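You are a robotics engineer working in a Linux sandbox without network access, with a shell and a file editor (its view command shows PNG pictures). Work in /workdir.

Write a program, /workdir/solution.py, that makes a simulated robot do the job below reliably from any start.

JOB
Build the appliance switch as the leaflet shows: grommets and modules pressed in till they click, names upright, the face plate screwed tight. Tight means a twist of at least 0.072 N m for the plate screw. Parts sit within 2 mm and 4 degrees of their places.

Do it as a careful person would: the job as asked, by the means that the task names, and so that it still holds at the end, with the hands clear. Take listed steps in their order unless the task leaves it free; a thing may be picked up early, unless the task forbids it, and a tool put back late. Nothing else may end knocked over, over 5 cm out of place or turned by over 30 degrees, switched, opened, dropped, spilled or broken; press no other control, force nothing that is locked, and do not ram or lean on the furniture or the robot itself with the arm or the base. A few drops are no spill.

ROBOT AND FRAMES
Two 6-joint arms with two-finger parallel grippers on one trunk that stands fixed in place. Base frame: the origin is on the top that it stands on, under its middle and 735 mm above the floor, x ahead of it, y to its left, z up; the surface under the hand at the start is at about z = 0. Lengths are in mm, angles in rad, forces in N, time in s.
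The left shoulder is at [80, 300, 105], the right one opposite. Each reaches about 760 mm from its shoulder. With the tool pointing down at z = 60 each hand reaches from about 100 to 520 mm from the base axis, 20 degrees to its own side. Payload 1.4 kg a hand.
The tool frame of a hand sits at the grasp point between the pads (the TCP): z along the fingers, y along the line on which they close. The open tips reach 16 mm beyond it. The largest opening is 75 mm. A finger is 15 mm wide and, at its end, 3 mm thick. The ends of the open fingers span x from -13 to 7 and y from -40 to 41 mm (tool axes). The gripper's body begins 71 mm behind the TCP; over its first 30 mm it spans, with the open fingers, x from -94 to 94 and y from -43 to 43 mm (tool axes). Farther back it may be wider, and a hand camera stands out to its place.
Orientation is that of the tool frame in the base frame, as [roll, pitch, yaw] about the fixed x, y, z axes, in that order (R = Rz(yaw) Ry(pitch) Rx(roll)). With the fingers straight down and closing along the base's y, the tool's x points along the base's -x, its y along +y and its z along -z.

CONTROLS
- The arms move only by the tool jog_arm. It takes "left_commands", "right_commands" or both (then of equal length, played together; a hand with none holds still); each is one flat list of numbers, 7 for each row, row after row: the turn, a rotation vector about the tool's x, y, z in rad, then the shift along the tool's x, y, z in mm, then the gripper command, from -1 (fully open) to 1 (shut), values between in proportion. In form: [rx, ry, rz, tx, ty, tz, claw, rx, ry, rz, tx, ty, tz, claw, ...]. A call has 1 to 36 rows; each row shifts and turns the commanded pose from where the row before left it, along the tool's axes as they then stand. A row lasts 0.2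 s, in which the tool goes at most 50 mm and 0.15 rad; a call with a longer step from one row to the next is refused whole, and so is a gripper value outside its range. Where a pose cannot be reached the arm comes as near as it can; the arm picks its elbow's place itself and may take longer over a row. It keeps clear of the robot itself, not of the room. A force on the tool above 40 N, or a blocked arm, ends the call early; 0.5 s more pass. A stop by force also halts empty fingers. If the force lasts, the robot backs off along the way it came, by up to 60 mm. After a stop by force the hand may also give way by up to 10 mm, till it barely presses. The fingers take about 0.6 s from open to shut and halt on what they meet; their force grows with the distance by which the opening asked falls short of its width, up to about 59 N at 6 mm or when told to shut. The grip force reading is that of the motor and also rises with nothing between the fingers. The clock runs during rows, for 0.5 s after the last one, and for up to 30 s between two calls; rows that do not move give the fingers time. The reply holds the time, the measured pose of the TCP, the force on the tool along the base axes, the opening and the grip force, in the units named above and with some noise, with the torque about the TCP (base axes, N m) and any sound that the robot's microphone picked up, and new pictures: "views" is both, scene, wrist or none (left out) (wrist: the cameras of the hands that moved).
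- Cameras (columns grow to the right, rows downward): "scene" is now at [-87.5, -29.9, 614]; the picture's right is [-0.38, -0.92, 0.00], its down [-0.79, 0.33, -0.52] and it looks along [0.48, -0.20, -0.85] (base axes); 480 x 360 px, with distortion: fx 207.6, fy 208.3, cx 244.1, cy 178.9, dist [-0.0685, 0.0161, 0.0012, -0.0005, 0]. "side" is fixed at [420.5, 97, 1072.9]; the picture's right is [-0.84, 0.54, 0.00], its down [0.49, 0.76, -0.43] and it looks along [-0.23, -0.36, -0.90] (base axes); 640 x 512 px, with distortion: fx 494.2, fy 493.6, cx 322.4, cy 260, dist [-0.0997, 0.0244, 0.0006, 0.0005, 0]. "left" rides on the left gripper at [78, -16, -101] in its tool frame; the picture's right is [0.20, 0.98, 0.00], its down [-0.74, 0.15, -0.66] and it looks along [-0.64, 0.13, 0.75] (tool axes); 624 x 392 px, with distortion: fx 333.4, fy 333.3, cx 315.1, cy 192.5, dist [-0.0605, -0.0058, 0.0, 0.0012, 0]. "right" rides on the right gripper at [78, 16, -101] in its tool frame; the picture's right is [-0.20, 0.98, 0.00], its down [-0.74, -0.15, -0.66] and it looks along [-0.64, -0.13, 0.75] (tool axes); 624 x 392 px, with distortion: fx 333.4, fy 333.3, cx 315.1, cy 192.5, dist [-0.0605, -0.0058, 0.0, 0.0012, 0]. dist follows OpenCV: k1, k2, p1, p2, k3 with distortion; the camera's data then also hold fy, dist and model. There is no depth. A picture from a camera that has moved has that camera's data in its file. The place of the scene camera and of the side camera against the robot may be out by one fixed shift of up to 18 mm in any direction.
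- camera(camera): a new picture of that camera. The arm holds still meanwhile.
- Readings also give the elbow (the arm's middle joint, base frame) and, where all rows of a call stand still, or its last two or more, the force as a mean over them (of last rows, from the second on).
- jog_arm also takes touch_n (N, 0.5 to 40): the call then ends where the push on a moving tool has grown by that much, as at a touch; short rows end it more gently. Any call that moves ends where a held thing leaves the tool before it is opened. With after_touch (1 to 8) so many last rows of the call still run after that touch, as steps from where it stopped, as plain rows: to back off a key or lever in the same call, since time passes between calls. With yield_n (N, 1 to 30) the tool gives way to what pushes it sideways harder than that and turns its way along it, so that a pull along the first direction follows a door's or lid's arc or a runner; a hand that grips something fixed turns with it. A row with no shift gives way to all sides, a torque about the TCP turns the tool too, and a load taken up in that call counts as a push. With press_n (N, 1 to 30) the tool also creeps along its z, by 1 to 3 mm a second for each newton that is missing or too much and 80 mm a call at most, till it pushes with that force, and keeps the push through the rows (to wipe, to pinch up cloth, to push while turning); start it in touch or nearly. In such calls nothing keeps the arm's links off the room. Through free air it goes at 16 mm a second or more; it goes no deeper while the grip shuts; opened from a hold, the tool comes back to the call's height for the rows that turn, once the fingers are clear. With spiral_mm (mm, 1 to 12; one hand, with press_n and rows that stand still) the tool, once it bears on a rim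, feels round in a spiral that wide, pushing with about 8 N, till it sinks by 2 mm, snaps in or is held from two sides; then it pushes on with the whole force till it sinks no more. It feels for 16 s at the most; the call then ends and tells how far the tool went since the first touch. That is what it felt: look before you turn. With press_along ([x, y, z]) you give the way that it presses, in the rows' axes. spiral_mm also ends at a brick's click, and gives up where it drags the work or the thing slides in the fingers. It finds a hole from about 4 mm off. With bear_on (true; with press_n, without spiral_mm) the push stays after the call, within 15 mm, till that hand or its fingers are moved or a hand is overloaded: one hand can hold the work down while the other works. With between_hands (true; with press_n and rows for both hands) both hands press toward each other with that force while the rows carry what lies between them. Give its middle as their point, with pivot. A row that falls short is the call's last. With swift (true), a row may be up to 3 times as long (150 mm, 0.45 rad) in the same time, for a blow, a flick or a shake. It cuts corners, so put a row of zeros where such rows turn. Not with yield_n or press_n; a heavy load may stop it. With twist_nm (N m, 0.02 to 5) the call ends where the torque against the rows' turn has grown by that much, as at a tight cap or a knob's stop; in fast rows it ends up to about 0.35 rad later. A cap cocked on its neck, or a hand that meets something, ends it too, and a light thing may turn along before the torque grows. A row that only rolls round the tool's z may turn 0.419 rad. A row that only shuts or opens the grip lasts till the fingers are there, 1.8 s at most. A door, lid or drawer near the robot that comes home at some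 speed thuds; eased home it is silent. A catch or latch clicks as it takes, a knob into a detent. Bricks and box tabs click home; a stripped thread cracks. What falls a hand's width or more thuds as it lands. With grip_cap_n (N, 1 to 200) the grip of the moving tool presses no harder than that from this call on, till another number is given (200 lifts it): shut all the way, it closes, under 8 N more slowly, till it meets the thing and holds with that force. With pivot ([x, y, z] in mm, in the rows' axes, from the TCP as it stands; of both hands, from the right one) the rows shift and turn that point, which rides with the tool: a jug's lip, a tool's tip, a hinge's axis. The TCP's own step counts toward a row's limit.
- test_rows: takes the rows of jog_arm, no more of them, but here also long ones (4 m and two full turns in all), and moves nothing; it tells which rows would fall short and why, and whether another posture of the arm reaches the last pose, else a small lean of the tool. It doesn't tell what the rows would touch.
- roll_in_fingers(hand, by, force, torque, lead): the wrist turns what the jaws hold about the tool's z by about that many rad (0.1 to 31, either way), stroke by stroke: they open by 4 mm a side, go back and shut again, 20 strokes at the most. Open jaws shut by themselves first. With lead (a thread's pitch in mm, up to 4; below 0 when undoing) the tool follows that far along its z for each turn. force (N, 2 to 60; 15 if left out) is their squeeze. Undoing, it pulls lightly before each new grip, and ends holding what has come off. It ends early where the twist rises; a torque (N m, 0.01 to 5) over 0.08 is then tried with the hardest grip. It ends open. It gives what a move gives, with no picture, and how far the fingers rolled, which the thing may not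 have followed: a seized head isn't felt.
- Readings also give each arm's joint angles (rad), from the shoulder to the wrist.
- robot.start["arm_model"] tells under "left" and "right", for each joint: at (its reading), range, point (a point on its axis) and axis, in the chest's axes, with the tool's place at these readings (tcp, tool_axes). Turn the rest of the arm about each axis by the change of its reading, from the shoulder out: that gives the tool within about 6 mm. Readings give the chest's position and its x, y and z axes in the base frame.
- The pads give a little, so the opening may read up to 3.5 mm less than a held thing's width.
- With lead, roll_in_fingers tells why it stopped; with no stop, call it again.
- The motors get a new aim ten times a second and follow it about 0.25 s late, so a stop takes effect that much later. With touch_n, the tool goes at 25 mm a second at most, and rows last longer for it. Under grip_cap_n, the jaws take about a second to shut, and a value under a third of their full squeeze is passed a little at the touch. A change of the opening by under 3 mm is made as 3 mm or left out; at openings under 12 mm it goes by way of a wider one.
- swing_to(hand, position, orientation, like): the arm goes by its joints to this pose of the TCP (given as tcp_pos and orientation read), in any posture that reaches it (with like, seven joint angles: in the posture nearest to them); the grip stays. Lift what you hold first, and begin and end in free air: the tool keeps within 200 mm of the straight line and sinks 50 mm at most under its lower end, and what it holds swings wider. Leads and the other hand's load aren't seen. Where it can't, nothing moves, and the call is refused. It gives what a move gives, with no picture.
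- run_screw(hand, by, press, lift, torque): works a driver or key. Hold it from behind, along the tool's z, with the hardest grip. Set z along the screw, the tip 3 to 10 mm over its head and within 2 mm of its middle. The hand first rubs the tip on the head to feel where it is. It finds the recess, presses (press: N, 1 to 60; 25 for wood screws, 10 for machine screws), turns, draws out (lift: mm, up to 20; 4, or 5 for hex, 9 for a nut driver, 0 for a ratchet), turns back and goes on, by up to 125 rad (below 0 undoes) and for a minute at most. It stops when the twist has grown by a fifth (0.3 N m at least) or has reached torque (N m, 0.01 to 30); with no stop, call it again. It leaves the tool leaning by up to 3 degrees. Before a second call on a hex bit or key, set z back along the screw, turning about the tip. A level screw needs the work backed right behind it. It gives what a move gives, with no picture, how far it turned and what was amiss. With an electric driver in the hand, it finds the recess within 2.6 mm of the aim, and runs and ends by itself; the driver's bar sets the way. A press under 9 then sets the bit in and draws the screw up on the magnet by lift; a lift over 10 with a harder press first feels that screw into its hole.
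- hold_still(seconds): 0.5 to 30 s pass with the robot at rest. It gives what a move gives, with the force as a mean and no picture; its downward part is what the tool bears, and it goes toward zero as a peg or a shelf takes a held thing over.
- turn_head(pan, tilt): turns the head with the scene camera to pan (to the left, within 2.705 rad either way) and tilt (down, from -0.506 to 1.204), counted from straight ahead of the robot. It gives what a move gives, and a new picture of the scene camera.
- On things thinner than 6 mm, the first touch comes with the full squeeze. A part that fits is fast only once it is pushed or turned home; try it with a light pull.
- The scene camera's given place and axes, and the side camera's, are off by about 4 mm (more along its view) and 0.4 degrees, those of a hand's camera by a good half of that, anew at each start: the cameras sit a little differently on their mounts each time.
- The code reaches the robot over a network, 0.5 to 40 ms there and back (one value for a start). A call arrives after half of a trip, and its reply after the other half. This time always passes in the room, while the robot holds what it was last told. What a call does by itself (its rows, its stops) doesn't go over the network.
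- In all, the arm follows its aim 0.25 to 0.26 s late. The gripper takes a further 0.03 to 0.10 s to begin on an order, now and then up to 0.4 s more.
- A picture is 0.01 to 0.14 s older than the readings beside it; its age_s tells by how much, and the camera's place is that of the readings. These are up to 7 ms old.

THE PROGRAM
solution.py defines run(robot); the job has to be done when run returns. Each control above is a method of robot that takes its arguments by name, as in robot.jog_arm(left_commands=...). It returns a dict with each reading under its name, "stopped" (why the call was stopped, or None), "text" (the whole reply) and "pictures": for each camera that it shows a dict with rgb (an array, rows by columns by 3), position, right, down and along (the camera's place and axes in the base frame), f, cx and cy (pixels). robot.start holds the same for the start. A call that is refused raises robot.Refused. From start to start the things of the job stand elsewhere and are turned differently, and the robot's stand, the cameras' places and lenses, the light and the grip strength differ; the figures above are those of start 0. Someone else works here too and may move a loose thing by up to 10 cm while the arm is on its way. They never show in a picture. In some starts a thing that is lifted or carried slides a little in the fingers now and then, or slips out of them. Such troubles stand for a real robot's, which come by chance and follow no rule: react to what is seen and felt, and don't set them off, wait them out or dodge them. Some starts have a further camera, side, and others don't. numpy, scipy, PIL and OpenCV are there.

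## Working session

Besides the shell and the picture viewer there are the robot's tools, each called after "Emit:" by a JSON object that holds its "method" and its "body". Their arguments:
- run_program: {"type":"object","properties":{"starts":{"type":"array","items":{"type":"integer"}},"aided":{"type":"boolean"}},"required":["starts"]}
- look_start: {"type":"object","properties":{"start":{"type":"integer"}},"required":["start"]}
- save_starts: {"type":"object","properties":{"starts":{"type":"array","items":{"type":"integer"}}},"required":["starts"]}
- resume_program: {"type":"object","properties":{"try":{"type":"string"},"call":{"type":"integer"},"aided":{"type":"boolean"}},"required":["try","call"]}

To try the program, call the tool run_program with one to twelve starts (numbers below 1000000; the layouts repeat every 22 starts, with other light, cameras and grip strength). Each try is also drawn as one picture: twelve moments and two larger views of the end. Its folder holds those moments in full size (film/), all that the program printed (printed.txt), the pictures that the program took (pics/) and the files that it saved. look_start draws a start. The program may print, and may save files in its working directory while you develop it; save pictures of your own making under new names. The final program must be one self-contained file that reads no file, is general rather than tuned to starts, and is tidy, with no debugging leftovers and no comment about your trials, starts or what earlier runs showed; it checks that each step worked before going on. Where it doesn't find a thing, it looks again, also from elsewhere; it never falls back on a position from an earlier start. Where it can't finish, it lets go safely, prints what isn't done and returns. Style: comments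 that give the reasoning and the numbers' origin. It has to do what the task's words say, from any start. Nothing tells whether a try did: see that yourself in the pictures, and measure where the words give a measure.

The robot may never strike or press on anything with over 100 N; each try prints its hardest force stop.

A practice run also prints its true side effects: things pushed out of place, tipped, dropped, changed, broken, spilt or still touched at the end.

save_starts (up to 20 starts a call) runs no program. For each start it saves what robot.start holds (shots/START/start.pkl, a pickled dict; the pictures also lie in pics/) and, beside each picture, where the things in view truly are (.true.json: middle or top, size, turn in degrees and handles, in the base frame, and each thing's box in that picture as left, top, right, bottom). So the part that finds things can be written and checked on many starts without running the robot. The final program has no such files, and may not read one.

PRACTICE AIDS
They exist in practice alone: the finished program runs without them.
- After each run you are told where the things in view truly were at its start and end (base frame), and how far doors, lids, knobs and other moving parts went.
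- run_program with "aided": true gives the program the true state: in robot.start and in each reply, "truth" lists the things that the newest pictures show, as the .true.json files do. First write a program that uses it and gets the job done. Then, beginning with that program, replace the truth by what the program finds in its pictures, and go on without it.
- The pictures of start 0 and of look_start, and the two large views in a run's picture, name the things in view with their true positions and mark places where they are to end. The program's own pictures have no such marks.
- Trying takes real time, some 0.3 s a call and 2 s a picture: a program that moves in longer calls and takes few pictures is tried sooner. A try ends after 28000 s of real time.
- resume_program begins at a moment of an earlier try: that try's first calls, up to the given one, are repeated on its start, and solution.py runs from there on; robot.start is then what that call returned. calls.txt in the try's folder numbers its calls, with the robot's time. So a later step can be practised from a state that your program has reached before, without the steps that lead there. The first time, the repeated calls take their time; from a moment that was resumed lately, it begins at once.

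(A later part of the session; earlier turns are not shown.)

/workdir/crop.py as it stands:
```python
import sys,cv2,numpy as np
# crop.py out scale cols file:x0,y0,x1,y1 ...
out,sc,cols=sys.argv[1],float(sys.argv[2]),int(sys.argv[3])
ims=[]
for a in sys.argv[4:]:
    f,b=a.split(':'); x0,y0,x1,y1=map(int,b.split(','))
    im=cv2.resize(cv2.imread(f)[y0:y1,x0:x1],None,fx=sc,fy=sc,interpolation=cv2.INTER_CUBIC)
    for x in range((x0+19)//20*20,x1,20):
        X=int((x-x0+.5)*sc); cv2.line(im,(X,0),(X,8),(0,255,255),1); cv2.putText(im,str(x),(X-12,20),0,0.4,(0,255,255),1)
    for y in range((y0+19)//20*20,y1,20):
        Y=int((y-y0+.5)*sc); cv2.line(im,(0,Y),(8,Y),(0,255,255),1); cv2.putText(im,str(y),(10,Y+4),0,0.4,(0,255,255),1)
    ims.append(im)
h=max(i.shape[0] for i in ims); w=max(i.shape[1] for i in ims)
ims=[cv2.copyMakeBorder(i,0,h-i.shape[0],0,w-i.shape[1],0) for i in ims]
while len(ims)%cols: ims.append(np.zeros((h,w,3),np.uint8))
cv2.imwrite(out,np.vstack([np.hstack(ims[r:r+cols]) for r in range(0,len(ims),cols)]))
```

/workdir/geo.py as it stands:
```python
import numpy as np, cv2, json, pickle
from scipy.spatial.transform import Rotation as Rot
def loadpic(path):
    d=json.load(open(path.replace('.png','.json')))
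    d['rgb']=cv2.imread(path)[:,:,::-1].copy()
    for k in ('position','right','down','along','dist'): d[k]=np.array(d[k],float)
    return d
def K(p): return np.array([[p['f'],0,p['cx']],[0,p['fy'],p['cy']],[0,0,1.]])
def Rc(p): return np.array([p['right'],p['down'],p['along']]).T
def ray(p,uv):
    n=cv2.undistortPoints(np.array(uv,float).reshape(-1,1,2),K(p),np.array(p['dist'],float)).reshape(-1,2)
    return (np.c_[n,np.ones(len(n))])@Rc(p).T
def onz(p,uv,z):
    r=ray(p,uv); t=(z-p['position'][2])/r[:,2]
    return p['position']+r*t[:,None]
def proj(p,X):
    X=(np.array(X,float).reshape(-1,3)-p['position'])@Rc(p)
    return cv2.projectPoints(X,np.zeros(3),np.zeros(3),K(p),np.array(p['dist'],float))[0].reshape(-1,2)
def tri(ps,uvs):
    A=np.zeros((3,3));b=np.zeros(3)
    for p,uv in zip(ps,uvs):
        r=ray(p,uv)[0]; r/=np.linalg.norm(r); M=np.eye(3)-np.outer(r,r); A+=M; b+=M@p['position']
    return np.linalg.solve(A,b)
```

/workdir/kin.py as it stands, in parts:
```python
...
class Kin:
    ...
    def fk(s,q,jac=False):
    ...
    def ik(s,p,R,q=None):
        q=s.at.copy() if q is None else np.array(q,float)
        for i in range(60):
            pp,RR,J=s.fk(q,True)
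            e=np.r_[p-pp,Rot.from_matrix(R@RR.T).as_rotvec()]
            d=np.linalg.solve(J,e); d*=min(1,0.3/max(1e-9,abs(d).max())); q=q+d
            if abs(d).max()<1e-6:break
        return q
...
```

View /workdir/v/a.png

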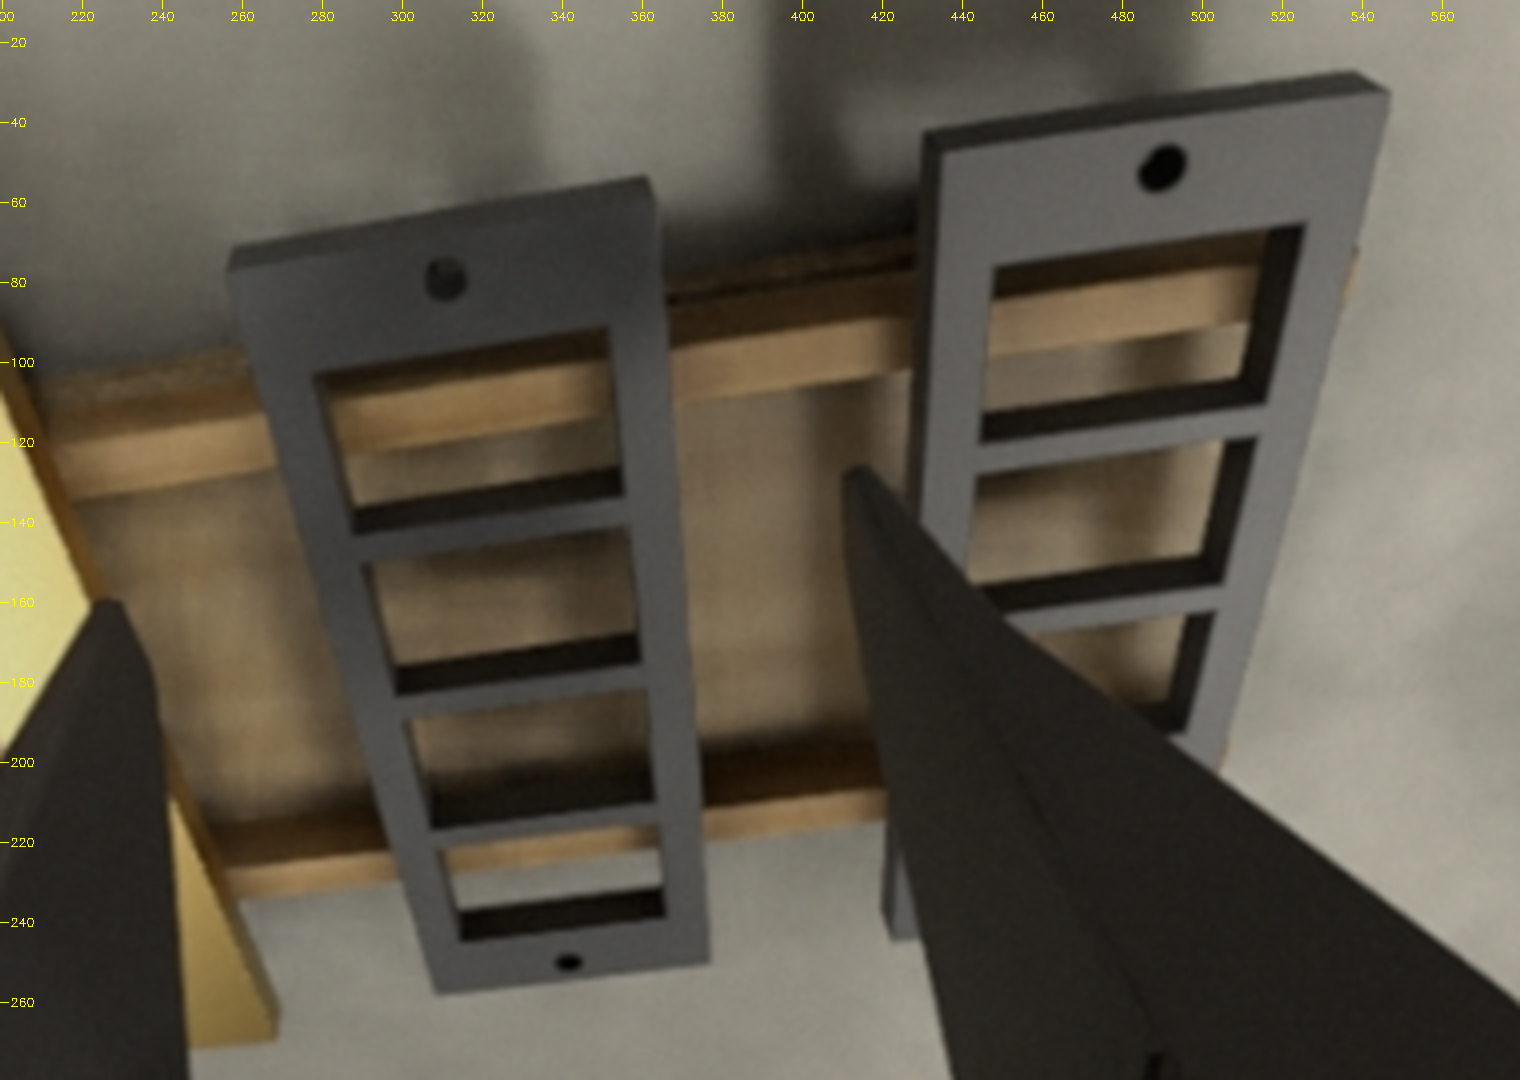

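```bash
cd /workdir; cat > vis0.py <<'E'
import numpy as np, cv2
from scipy.spatial.transform import Rotation as Rot
from scipy import ndimage
def pose(R=None,p=(0,0,0)):
    T=np.eye(4); T[:3,3]=p
    if R is not None: T[:3,:3]=R
    return T
def inv(T): return pose(T[:3,:3].T,-T[:3,:3].T@T[:3,3])
def app(T,P): return np.asarray(P,float)@T[:3,:3].T+T[:3,3]
def rotv(v): return Rot.from_rotvec(v).as_matrix()
def flat(x,y,z=0,yaw=0): return pose(rotv([0,0,yaw]),(x,y,z))
def exp6(d): return pose(rotv(d[3:]),d[:3])
def log6(T): return np.r_[T[:3,3],Rot.from_matrix(T[:3,:3]).as_rotvec()]
class View:
    def __init__(s,pic,gamma=2.2):
        s.rgb=pic['rgb']; s.f=np.array([pic['f'],pic.get('fy',pic['f'])]); s.c=np.array([pic['cx'],pic['cy']]); s.k=np.array(pic['dist'],float)
        s.T=pose(Rot.from_matrix(np.array([pic['right'],pic['down'],pic['along']]).T).as_matrix(),pic['position'])
        s.lin=(s.rgb.astype(np.float32)/255)**gamma
        s.h,s.w=s.rgb.shape[:2]
        s.free=np.ones((s.h,s.w),bool)
    def px(s,X):
        x=X[...,:2]/np.maximum(X[...,2:],1.)
        r2=np.minimum((x**2).sum(-1,keepdims=True),2.5);k1,k2,p1,p2,k3=s.k
        a,b=x[...,:1],x[...,1:]
        return (x*(1+r2*(k1+r2*(k2+r2*k3)))+np.concatenate([2*p1*a*b+p2*(r2+2*a*a),p1*(r2+2*b*b)+2*p2*a*b],-1))*s.f+s.c
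    def sample(s,uv,img=None):
        img=s.lin if img is None else img
        sh=uv.shape[:-1]; m=uv.reshape(sh[0],-1,2).astype(np.float32)
        return cv2.remap(img,m[...,0],m[...,1],cv2.INTER_CUBIC,borderMode=cv2.BORDER_REPLICATE).reshape(*sh,-1)
    def isfree(s,uv,b=3):
        u=np.round(uv).astype(int); ok=(u[:,0]>=b)&(u[:,0]<s.w-b)&(u[:,1]>=b)&(u[:,1]<s.h-b)
        ok[ok]=s.free[u[ok,1],u[ok,0]]
        return ok
class Shape:
    def __init__(s): s.P=np.zeros((0,3)); s.D=np.zeros((0,3)); s.solids=[]; s.tag=[]
    def add(s,P,D,tag): s.P=np.vstack([s.P,P]); s.D=np.vstack([s.D,D]); s.tag+= [tag]*len(P)
    def line(s,a,b,n,tag='',trim=1.5):
        a=np.array(a,float);b=np.array(b,float);L=np.linalg.norm(b-a);d=(b-a)/L
        t=trim+(np.arange(n)+.5)/n*(L-2*trim)
        s.add(a+t[:,None]*d,np.tile(d*(L-2*trim)/n,(n,1)),tag)
    def rect(s,x0,x1,y0,y1,z,nx,ny,tag=''):
        s.line((x0,y0,z),(x1,y0,z),nx,tag);s.line((x1,y0,z),(x1,y1,z),ny,tag);s.line((x1,y1,z),(x0,y1,z),nx,tag);s.line((x0,y1,z),(x0,y0,z),ny,tag)
    def circle(s,x,y,z,r,n,tag=''):
        a=np.arange(n)*2*np.pi/n; o=np.zeros(n)
        s.add(np.c_[x+r*np.cos(a),y+r*np.sin(a),z+o],np.c_[-np.sin(a),np.cos(a),o]*r*0.3,tag)
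    def solid(s,x0,x1,y0,y1,z0,z1): s.solids.append(np.array([[min(x0,x1),min(y0,y1),z0],[max(x0,x1),max(y0,y1),z1]],float))
    def hidden(s,P,eye,pad=-0.15):
        out=np.zeros(len(P),bool); d=eye-P; d=np.where(abs(d)<1e-9,1e-9,d)
        for lo,hi in s.solids:
            a=(lo-pad-P)/d;b=(hi+pad-P)/d
            out|=np.maximum(np.minimum(a,b).max(1),0)<np.minimum(np.maximum(a,b).min(1),1)
        return out
def measure(v,sh,T,reach,sel=None):
    """T: shape in camera frame. returns idx, normal, measured point, strength"""
    eye=inv(T)[:3,3]
    X=app(T,sh.P); uv=v.px(X)
    ok=v.isfree(uv)&~sh.hidden(sh.P,eye)&(X[:,2]>20)
    if sel is not None: ok&=sel
    i=np.nonzero(ok)[0]; uv=uv[i]
    t=v.px(app(T,sh.P[i]+sh.D[i]/2))-v.px(app(T,sh.P[i]-sh.D[i]/2))
    n=np.c_[t[:,1],-t[:,0]]/np.linalg.norm(t,axis=1)[:,None]
    s=np.arange(-reach-1.5,reach+1.51,0.5)
    pts=uv[:,None,None,:]+n[:,None,None,:]*s[None,:,None,None]+t[:,None,None,:]*np.linspace(-.4,.4,5)[None,None,:,None]
    prof=v.sample(pts).mean(2)
    g=np.linalg.norm(prof[:,2:]-prof[:,:-2],axis=2); s=s[1:-1]
    lev=np.linalg.norm(prof[:,1:-1],axis=2)+0.02
    pk=(g[:,1:-1]>g[:,:-2])&(g[:,1:-1]>=g[:,2:])
    rel=(g/lev)[:,1:-1]
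    score=pk*np.minimum(rel,0.3)*np.exp(-0.5*(s[1:-1]/(reach*0.6))**2)
    j=score.argmax(1); r=np.arange(len(i))
    a,b,c=g[r,j],g[r,j+1],g[r,j+2]
    off=s[j+1]+0.25*(a-c)/np.minimum(a-2*b+c,-1e-9)
    st=rel[r,j]*pk[r,j]
    good=st>0.04
    return i[good],n[good],(uv+n*off[:,None])[good],st[good]
def fit(v,sh,T,reaches=(8,6,4,3,2,2),prior=None):
    for reach in reaches:
        i,n,m,st=measure(v,sh,T,reach)
        w0=np.minimum(st/0.15,1)
        for it in range(4):
            r=((v.px(app(T,sh.P[i]))-m)*n).sum(1)
            J=np.array([((v.px(app(T@exp6(d),sh.P[i]))-m)*n).sum(1)-r for d in np.diag([.01]*3+[1e-4]*3)]).T/np.array([.01]*3+[1e-4]*3)
            w=w0/(1+(r/(0.15*reach))**2)
            T=T@exp6(-np.linalg.solve(J.T@(J*w[:,None])+1e-6*np.eye(6),J.T@(w*r)))
    return T,i,r
def draw(v,sh,T,sc=3,im=None,col=(0,255,0)):
    if im is None: im=cv2.resize(v.rgb[:,:,::-1],None,fx=sc,fy=sc,interpolation=cv2.INTER_CUBIC)
    ok=~sh.hidden(sh.P,inv(T)[:3,3])
    a=v.px(app(T,sh.P+sh.D*.3));b=v.px(app(T,sh.P-sh.D*.3)); ok&=v.isfree((a+b)/2)
    for p,q in zip(a[ok],b[ok]): cv2.line(im,tuple((((p+.5)*sc-.5)*16).astype(int)),tuple((((q+.5)*sc-.5)*16).astype(int)),col,1,cv2.LINE_AA,4)
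    return im
def openmask(v):
    m=np.ones((v.h,v.w),np.uint8)
    cv2.fillPoly(m,[np.array([(80,392),(80,365),(117,290),(222,156),(234,156),(244,178),(254,331),(316,331),(329,366),(450,355),(406,160),(406,122),(420,121),(450,155),(585,250),(603,290),(550,392)])],0)
    v.free=m>0
E
cat > boxfit.py <<'E'
from geo import loadpic
from vis0 import *
import glob,pickle
BP=dict(W=69.5,H=57.6,zb=18.8,qy=60.5,qz=58.,qr=4.5,hx=12,hy=28,hz=20.5,hr=9.5,sx=88,M=115,mz=2.,Wi=67.5,ly=54.5,lz=46.6,mx=0,my=0,ma=0)
def box(d):
    g=type('o',(),d); s=Shape()
    s.rect(-100,100,-100,100,g.zb,24,24,'board'); s.rect(-100,100,-100,100,2,24,24,'boardlow')
    s.line((g.sx,-100,g.zb),(g.sx,100,g.zb),24,'stripe')
    n=len(s.P); s.rect(-g.M,g.M,-g.M,g.M,g.mz,24,24,'mat'); s.P[n:]=app(flat(g.mx,g.my,0,g.ma/100),s.P[n:])
    s.rect(-g.W,g.W,-g.W,g.W,g.H,18,18,'rim'); s.rect(-g.Wi,g.Wi,-g.Wi,g.Wi,g.H,18,18,'rimi'); s.rect(-g.W,g.W,-g.W,g.W,g.zb,18,18,'base')
    for k in(-1,1):
        s.circle(g.hx,k*g.hy,g.hz,g.hr,20,'hole'); s.circle(0,k*g.qy,g.qz,g.qr,12,'post')
        s.line((-g.Wi,k*g.ly,g.lz),(g.Wi,k*g.ly,g.lz),18,'ledge')
        s.solid(-g.W,g.W,k*g.Wi,k*g.W,g.zb,g.H); s.solid(k*g.Wi,k*g.W,-g.W,g.W,g.zb,g.H); s.solid(-g.W,g.W,k*g.ly,k*g.W,g.lz-2,g.lz)
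    s.solid(-100,100,-100,100,2,g.zb)
    return s
def coarse(v,sh,T):
    # brute force over camera rotations using distance transform
    g=cv2.Canny(cv2.GaussianBlur(v.rgb,(0,0),1),20,50); dt=np.minimum(ndimage.distance_transform_edt(g==0),6).astype(np.float32); dt[~v.free]=3
    ok=~sh.hidden(sh.P,inv(T)[:3,3]); best=(1e9,)
    for dz in(-6,0,6):
      for rz in np.radians(np.arange(-6,6.1,1.5)):
        T1=pose(rotv([0,0,rz]),(0,0,dz))@T; X=app(T1,sh.P[ok])
        for rx in np.radians(np.arange(-6,6.1,.5)):
            Rs=Rot.from_rotvec([[rx,ry,0] for ry in np.radians(np.arange(-6,6.1,.5))]).as_matrix()
            uv=v.px(np.einsum('kij,nj->kni',Rs,X)).astype(np.float32)
            c=cv2.remap(dt,uv[...,0],uv[...,1],cv2.INTER_LINEAR,borderValue=3).mean(1)
            if c.min()<best[0]: best=(c.min(),pose(Rs[c.argmin()])@T1)
    return best[1]
def bundle(vs,Ts,mk,d,free,rounds=(3,2,2,1.5)):
    d=dict(d)
    for reach in rounds:
        sh=mk(d); ms=[measure(v,sh,T,reach) for v,T in zip(vs,Ts)]
        for it in range(4):
            sh=mk(d); shs=[mk({**d,k:d[k]+.01}) for k in free]; nf=len(free); N=nf+6*len(vs); A=1e-6*np.eye(N); b=np.zeros(N); rs=[]
            for k,(v,T,(i,n,m,st)) in enumerate(zip(vs,Ts,ms)):
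                f=lambda T,P:((v.px(app(T,P[i]))-m)*n).sum(1)
                r=f(T,sh.P); J=np.zeros((len(r),N))
                for a,s2 in enumerate(shs): J[:,a]=(f(T,s2.P)-r)/.01
                for a,e in enumerate([.01]*3+[1e-4]*3): J[:,nf+6*k+a]=(f(T@exp6(np.eye(6)[a]*e),sh.P)-r)/e
                w=np.minimum(st/.15,1)/(1+(r/(0.15*reach))**2); A+=J.T@(J*w[:,None]); b+=J.T@(w*r); rs.append((i,r))
            x=-np.linalg.solve(A,b)
            for a,k in enumerate(free): d[k]+=x[a]
            Ts=[T@exp6(x[nf+6*k:nf+6*k+6]) for k,T in enumerate(Ts)]
    tags=np.array(sh.tag); I=np.concatenate([i for i,r in rs]); R=np.concatenate([r for i,r in rs])
    print({k:round(float(d[k]),2) for k in free}); print({str(t):(int((tags[I]==t).sum()),round(float(np.median(abs(R[tags[I]==t]))),2)) for t in set(tags[I])})
    return d,Ts
if __name__=='__main__':
    W=flat(355,-295)
    for gamma in(1.0,2.2):
        vs=[];Ts=[]
        for n in ['072','073','074','075','077','078','079','081','082','083','002']:
            v=View(loadpic(f'runs/005_start0/pics/{n}_right.png'),gamma); openmask(v); sh=box(BP)
            T=coarse(v,sh,inv(v.T)@W); T,i,r=fit(v,sh,T); vs.append(v);Ts.append(T)
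        d,Ts=bundle(vs,Ts,box,BP,[k for k in BP])
    for v,T in zip(vs,Ts):
        C=W@inv(T); print((C[:3,3]-v.T[:3,3]).round(1),np.degrees(Rot.from_matrix(C[:3,:3]@v.T[:3,:3].T).as_rotvec()).round(2))
    cv2.imwrite('v/a.png',np.vstack([np.hstack([draw(vs[k],box(d),Ts[k],1.5) for k in r]) for r in((0,4),(5,7))]))
E
python3 boxfit.py
```

```text
{'W': 69.63, 'H': 58.23, 'zb': 18.86, 'qy': 60.33, 'qz': 58.72, 'qr': 5.15, 'hx': 11.92, 'hy': 27.99, 'hz': 21.0, 'hr': 10.05, 'sx': 87.91, 'M': 114.82, 'mz': 0.73, 'Wi': 67.32, 'ly': 54.48, 'lz': 46.59, 'mx': -0.26, 'my': 0.02, 'ma': 0.02}
{'board': (430, 0.1), 'mat': (367, 0.1), 'stripe': (51, 0.06), 'hole': (439, 0.09), 'post': (158, 0.19), 'rim': (563, 0.25), 'boardlow': (128, 0.08), 'rimi': (576, 0.19), 'ledge': (302, 0.15), 'base': (195, 0.12)}
{'W': 69.71, 'H': 58.41, 'zb': 18.71, 'qy': 60.29, 'qz': 59.01, 'qr': 5.12, 'hx': 11.96, 'hy': 28.0, 'hz': 20.97, 'hr': 10.32, 'sx': 88.05, 'M': 115.16, 'mz': 0.73, 'Wi': 67.54, 'ly': 54.7, 'lz': 46.76, 'mx': -0.19, 'my': -0.03, 'ma': 0.03}
{'board': (434, 0.1), 'mat': (366, 0.09), 'stripe': (52, 0.04), 'hole': (439, 0.09), 'post': (158, 0.15), 'rim': (570, 0.32), 'boardlow': (130, 0.09), 'rimi': (576, 0.16), 'ledge': (314, 0.17), 'base': (229, 0.18)}
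[-2.8 -5.6 -0.7] [ 0.96 -0.71  2.46]
[-2.7 -6.3 -1.7] [ 0.98 -0.75  2.29]
[-3.1 -6.7 -1.2] [ 0.98 -0.76  2.28]
[-6.  -4.3 -0.1] [ 0.59 -0.8   2.29]
[-8.5  1.4  0.4] [ 0.31 -0.38  2.59]
[-7.  5.  1.] [ 0.52 -0.35  2.42]
[ 1.9 -5.4 -2.1] [ 1.02 -0.57  2.08]
[ 4.9 -2.6 -2.1] [ 1.15 -0.29  2.01]
[ 5.   1.7 -1.6] [ 0.98 -0.16  2.13]
[-2.1 -6.  -1.3] [ 0.8  -0.81  2.58]
[-2.9 -6.8 -1. ] [ 1.07 -0.71  2.22]
```

View /workdir/v/a.png

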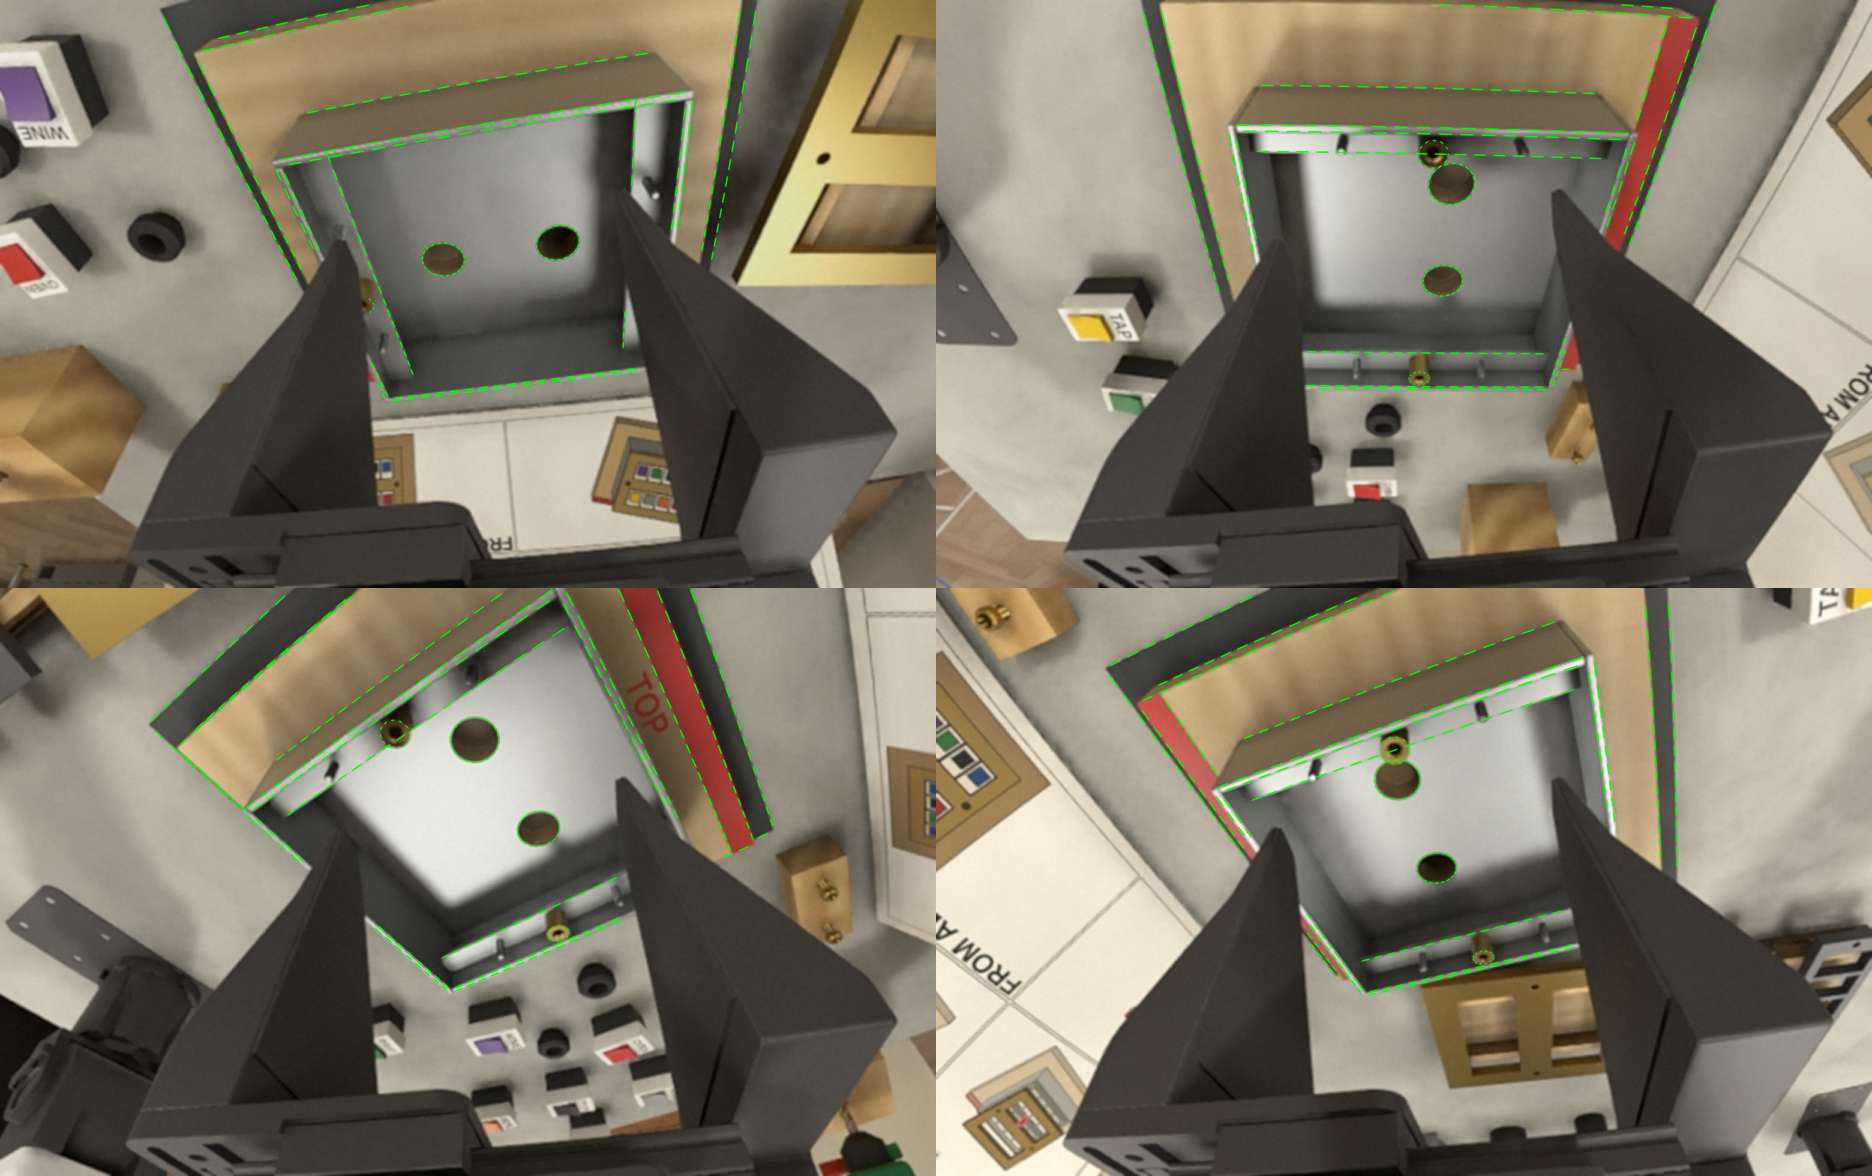

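```bash
cd /workdir; cat > an1.py <<'E'
from boxfit import *
from kin import Kin
from scipy.optimize import least_squares
np.set_printoptions(suppress=True,precision=2,linewidth=200)
BP.update(W=69.65,H=59.4,zb=20,qy=60.3,qz=60,qr=5.1,hz=22.1,hr=10,M=114.9,mz=1.9,Wi=67.3,lz=47.8)
def box2(d):
    s=box(d); k=np.array(s.tag)!='boardlow'; s.P=s.P[k]; s.D=s.D[k]; s.tag=list(np.array(s.tag)[k]); return s
if __name__=='__main__':
    L=pickle.load(open('runs/005_start0/log.pkl','rb')); st=pickle.load(open('shots/0/start.pkl','rb')); k=Kin(st)
    W=flat(355,-295); sh=box2(BP); D=[]
    for d in L[:72]+[L[79]]:
        if not d['pics']: continue
        v=View(d['pics']['right'],1.0); openmask(v)
        T=coarse(v,sh,inv(v.T)@W) if not D or d['tag'] in('box','parts') else inv(v.T@D[-1]['E'])@W
        T,i,r=fit(v,sh,T); C=W@inv(T)
        H=pose(Rot.from_euler('xyz',d['right_orientation']).as_matrix(),d['right_tcp_pos']); q=np.array(d['right_joint angles'])[[0,1,3,4,5,6]]
        D.append(dict(C=C,E=inv(v.T)@C,H=H,V=v.T,q=q,tag=d['tag'],cp=d['cp']))
        M=inv(H)@v.T
        Ht=C@inv(M); p,R=k.fk(q)
        print(d['tag'],d['cp'],'tcp true-read',Ht[:3,3]-H[:3,3],np.degrees(Rot.from_matrix(Ht[:3,:3]@H[:3,:3].T).as_rotvec()),'M',M[:3,3],'fk-read',p-H[:3,3],np.median(abs(r)).round(2))
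    pickle.dump(D,open('D1.pkl','wb'))
E
python3 an1.py
```

```text
 [ 290. -300.  150.] tcp true-read [-1.03 -1.68  0.61] [ 1.   -0.74  2.22] M [ 78.02  16.03 -99.34] fk-read [ 0.04  0.01 -0.58] 0.11
[2, 0, 0] [ 292. -300.  150.] tcp true-read [-0.96 -1.66  0.55] [ 0.97 -0.72  2.21] M [ 78.03  16.13 -99.69] fk-read [-0.08  0.01 -0.2 ] 0.1
[2, 0, 0] [ 298. -300.  150.] tcp true-read [-0.93 -1.87  0.64] [ 0.99 -0.69  2.17] M [ 78.19  16.2  -99.79] fk-read [-0.39 -0.21 -0.07] 0.1
[2, 0, 0] [ 304. -300.  150.] tcp true-read [-0.59 -1.39  0.61] [ 0.95 -0.72  2.27] M [ 78.42  16.23 -99.46] fk-read [-0.06  0.05  0.03] 0.11
[2, 0, 0] [ 310. -300.  150.] tcp true-read [-0.86 -1.78  0.66] [ 0.98 -0.73  2.25] M [ 78.02  16.33 -99.52] fk-read [-0.21  0.17 -0.41] 0.1
[-2, 0, 0] [ 308. -300.  150.] tcp true-read [-0.77 -1.41  0.63] [ 0.98 -0.7   2.32] M [ 78.16  16.38 -99.42] fk-read [-0.3   0.33 -0.06] 0.11
[-2, 0, 0] [ 302. -300.  150.] tcp true-read [-0.63 -1.52  0.42] [ 0.97 -0.65  2.25] M [ 78.13  16.33 -99.51] fk-read [-0.36  0.04 -0.12] 0.1
[-2, 0, 0] [ 296. -300.  150.] tcp true-read [-0.64 -1.8   0.52] [ 0.97 -0.65  2.2 ] M [ 78.13  16.44 -99.73] fk-read [-0.04  0.1  -0.  ] 0.11
[-2, 0, 0] [ 290. -300.  150.] tcp true-read [-0.77 -1.59  0.62] [ 0.98 -0.69  2.24] M [ 78.12  16.43 -99.31] fk-read [ 0.22  0.08 -0.08] 0.11
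[0, 2, 0] [ 290. -298.  150.] tcp true-read [-0.54 -1.91  0.45] [ 0.98 -0.71  2.18] M [ 78.13  16.23 -99.57] fk-read [0.23 0.05 0.14] 0.11
[0, 2, 0] [ 290. -292.  150.] tcp true-read [-0.64 -2.06  0.58] [ 0.95 -0.69  2.17] M [ 78.22  16.23 -99.31] fk-read [0.24 0.2  0.15] 0.1
[0, 2, 0] [ 290. -286.  150.] tcp true-read [-0.68 -2.02  0.56] [ 0.97 -0.73  2.18] M [ 78.13  16.13 -99.51] fk-read [ 0.36 -0.08  0.26] 0.12
[0, 2, 0] [ 290. -280.  150.] tcp true-read [-0.59 -1.9   0.35] [ 0.98 -0.65  2.21] M [ 78.29  16.2  -99.71] fk-read [-0.14 -0.15 -0.15] 0.13
[0, -2, 0] [ 290. -282.  150.] tcp true-read [-0.62 -1.11  0.56] [ 0.97 -0.65  2.34] M [ 78.36  16.18 -99.61] fk-read [-0.18  0.06 -0.05] 0.12
[0, -2, 0] [ 290. -288.  150.] tcp true-read [-0.6  -0.62  0.44] [ 1.   -0.7   2.47] M [ 78.26  16.18 -99.51] fk-read [ 0.33 -0.09  0.06] 0.11
[0, -2, 0] [ 290. -294.  150.] tcp true-read [-0.76 -0.27  0.69] [ 0.95 -0.68  2.43] M [ 78.22  16.13 -99.47] fk-read [-0.08  0.   -0.21] 0.11
[0, -2, 0] [ 290. -300.  150.] tcp true-read [-0.9  -0.58  0.5 ] [ 0.99 -0.68  2.46] M [ 78.06  16.18 -99.57] fk-read [-0.17  0.15 -0.22] 0.1
[0, 0, -2] [ 290. -300.  148.] tcp true-read [-0.77 -0.36  0.84] [ 0.97 -0.68  2.43] M [ 78.15  15.98 -99.52] fk-read [-0.01  0.24  0.09] 0.1
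[0, 0, -2] [ 290. -300.  142.] tcp true-read [-0.81 -0.63  0.51] [ 0.97 -0.67  2.43] M [ 78.16  16.38 -99.83] fk-read [-0.26  0.44 -0.13] 0.11
[0, 0, -2] [ 290. -300.  136.] tcp true-read [-0.88 -0.41  0.75] [ 0.97 -0.68  2.43] M [ 78.06  16.18 -99.44] fk-read [-0.35  0.45  0.03] 0.09
[0, 0, -2] [ 290. -300.  130.] tcp true-read [-0.88 -0.65  0.23] [ 0.96 -0.67  2.44] M [ 77.96  16.38 -99.93] fk-read [0.43 0.45 0.03] 0.11
[0, 0, 2] [ 290. -300.  132.] tcp true-read [-0.74 -0.77  0.18] [ 0.95 -0.71  2.41] M [ 77.93  16.44 -99.93] fk-read [0.05 0.25 0.03] 0.11
[0, 0, 2] [ 290. -300.  138.] tcp true-read [-0.13 -0.52  0.09] [ 0.97 -0.83  2.42] M [ 78.23  16.43 -99.62] fk-read [-0.04  0.55 -0.28] 0.1
[0, 0, 2] [ 290. -300.  144.] tcp true-read [ 0.36 -0.66  0.16] [ 0.93 -0.94  2.42] M [ 78.24  16.45 -99.61] fk-read [-0.27  0.45 -0.26] 0.11
[0, 0, 2] [ 290. -300.  150.] tcp true-read [-0.17 -0.65  0.39] [ 0.94 -0.87  2.43] M [ 78.02  16.23 -99.51] fk-read [ 0.1  -0.05 -0.1 ] 0.09
box [ 300. -300.  110.] tcp true-read [-0.88 -0.39  0.96] [ 0.91 -0.72  2.45] M [ 78.23  16.23 -99.49] fk-read [-0.14  0.15 -0.01] 0.1
box [ 260. -300.  110.] tcp true-read [-0.69 -1.18 -0.01] [ 0.89 -0.76  2.25] M [ 77.99  16.2  -99.62] fk-read [ 0.14  0.1  -0.11] 0.12
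box [ 330. -300.  100.] tcp true-read [-1.12 -1.78  0.6 ] [ 0.93 -0.76  2.24] M [ 77.88  16.48 -99.57] fk-read [ 0.32  0.3  -0.07] 0.13
box [ 320. -250.  120.] tcp true-read [-2.11 -1.45  0.66] [ 0.62 -0.88  2.27] M [ 78.15  16.57 -99.48] fk-read [-0.07  0.07 -0.35] 0.13
box [ 350. -240.  120.] tcp true-read [-4.5   1.81  0.91] [ 0.32 -0.51  2.61] M [ 78.46  16.28 -99.86] fk-read [-0.08  0.55 -0.18] 0.14
box [ 380. -260.  120.] tcp true-read [-4.08  3.89  0.93] [ 0.49 -0.52  2.48] M [ 78.32  16.14 -99.82] fk-read [ 0.14  0.28 -0.17] 0.18
box [ 320. -350.  120.] tcp true-read [ 1.6  -0.98  0.2 ] [ 1.02 -0.58  2.09] M [ 78.11  16.05 -99.28] fk-read [-0.23 -0.24  0.01] 0.18
box [ 350. -355.  120.] tcp true-read [2.65 0.4  0.31] [ 1.21 -0.38  1.99] M [ 77.87  16.33 -99.61] fk-read [-0.16  0.01 -0.27] 0.18
box [ 380. -340.  120.] tcp true-read [2.2  2.81 0.65] [ 0.99 -0.22  2.1 ] M [ 78.23  15.9  -99.74] fk-read [ 0.31  0.02 -0.02] 0.19
box [ 300. -300.  130.] tcp true-read [ 0.05 -0.96  0.51] [ 0.76 -0.81  2.56] M [ 78.1   16.18 -99.35] fk-read [ 0.11 -0.31 -0.47] 0.12
parts [ 300. -200.  140.] tcp true-read [-0.24 -0.5   0.26] [ 0.76 -0.58  2.53] M [ 77.99  16.13 -99.47] fk-read [-0.13 -0.09 -0.42] 0.16
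```

```bash
cd /workdir; cat > an2.py <<'E'
from an1 import *
D=pickle.load(open('D1.pkl','rb')); st=pickle.load(open('shots/0/start.pkl','rb')); k=Kin(st)
D=D[::6][:4]+D[25:]
Ms=np.array([log6(inv(d['H'])@d['V']) for d in D]); M0=exp6(Ms.mean(0)); print(M0)
for s in (0,1,2,22):
    s_=pickle.load(open(f'shots/{s}/start.pkl','rb')); H=pose(Rot.from_euler('xyz',s_['right_orientation']).as_matrix(),s_['right_tcp_pos']); print(s,log6(inv(H)@View(s_['pictures']['right']).T),s_['pictures']['right']['f'],s_['pictures']['right']['cx'],s_['pictures']['right']['cy'],s_['pictures']['right']['rgb'].shape)
for d in D: d['q']=k.ik(d['H'][:3,3],d['H'][:3,:3],d['q'])
def cam(x,q):
    p,R=k.fk(q+x[:6]); return pose(R,p)@M0@exp6(x[6:12])
def res(x):
    B=flat(355+x[12],-295+x[13],0,x[14])
    r=[log6(inv(cam(x,d['q']))@B@inv(flat(355,-295))@d['C'])/np.array([.4,.4,.4,.003,.003,.003]) for d in D]
    return np.r_[np.ravel(r),x[:6]/.04,x[6:9]/2,x[9:12]/.004,x[12:14]/.5,x[14]/.008]
r=least_squares(res,np.zeros(15)); x=r.x
print('off mrad',x[:6]*1000,'cam',x[6:9],x[9:12]*1000,'box',x[12:]); print(r.fun[:6*len(D)].reshape(-1,6)*np.array([.4,.4,.4,3,3,3]))
pickle.dump((x,M0),open('cal0.pkl','wb'))
L=pickle.load(open('runs/005_start0/log.pkl','rb'))
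E=[];Tq=[]
for d in L:
    q=np.array(d['right_joint angles'])[[0,1,3,4,5,6]]; qc=k.ik(d['cp'],d['cR'],q); J=k.fk(q,True)[2]
    E.append(q-qc); Tq.append(J.T@np.r_[np.array(d['right_ft_force'])/1000,d['right_torque']])
E=np.array(E);Tq=np.array(Tq)
for j in range(6):
    g=abs(E[:,j])<.03
    c=np.polyfit(E[g,j],Tq[g,j],1); print(j,c,np.std(Tq[g,j]-np.polyval(c,E[g,j])))
E
python3 an2.py;  python3 crop.py v/a.png 6 2 runs/005_start0/pics/097_right.png:0,80,140,210 runs/005_start0/pics/097_right.png:140,0,280,190 runs/005_start0/pics/082_right.png:500,60,624,190 runs/005_start0/pics/100_right.png:260,90,410,190
```

```text
[[ -0.2   -0.74  -0.64  78.13]
 [  0.98  -0.15  -0.13  16.23]
 [  0.    -0.66   0.75 -99.58]
 [  0.     0.     0.     1.  ]]
0 [ 78.37  16.56 -99.58  -0.51  -0.64   1.69] 333.4 315.1 192.5 (392, 624, 3)
1 [ 78.42  16.33 -99.84  -0.52  -0.63   1.69] 333.4 315.1 192.5 (392, 624, 3)
2 [  78.16   16.36 -100.05   -0.51   -0.63    1.69] 333.4 315.1 192.5 (392, 624, 3)
22 [ 77.97  16.36 -99.57  -0.51  -0.63   1.69] 333.4 315.1 192.5 (392, 624, 3)
off mrad [ -0.21  -6.19  10.14 -10.93 -11.07 -48.  ] cam [-1.92  0.52 -1.21] [-4.63  3.11  3.31] box [ 0.63 -0.08  0.01]
[[-0.73  0.04 -0.18  0.95  0.65  2.26]
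 [-0.08  0.28  0.05  2.39 -0.    1.77]
 [-0.65  0.27 -0.11  0.16 -1.14  2.7 ]
 [ 0.48  0.32 -0.52  2.42  1.99 -1.78]
 [ 0.62  0.24 -0.57 -0.06  1.34 -0.82]
 [-0.04  0.15  0.25 -0.18 -0.86  0.45]
 [-0.01  0.03 -0.1  -0.44 -1.15  1.1 ]
 [ 0.24  0.44  0.91 -3.41  0.6   1.09]
 [-0.77 -0.7  -0.53 -2.5   3.09 -4.4 ]
 [-0.89  0.14 -0.08  2.94  2.13 -1.52]
 [-0.2  -0.08  0.34  0.36 -1.76  2.58]
 [ 0.27 -0.79 -0.34 -2.37 -2.25  4.41]
 [ 0.51 -0.22 -0.38  0.6  -3.1   2.08]
 [ 0.29  0.28  0.59 -2.22  1.4  -3.62]
 [ 0.89 -0.38  0.61 -1.25  0.82 -4.47]]
0 [40.86  0.02] 0.20500539893663505
1 [-23.93   0.14] 0.35655289647190114
2 [107.43  -0.07] 0.8404405137586327
3 [-18.91   0.  ] 0.8987668309127759
4 [-0.22 -0.06] 0.17092301494020676
5 [15.42  0.  ] 0.08638852900947919
```

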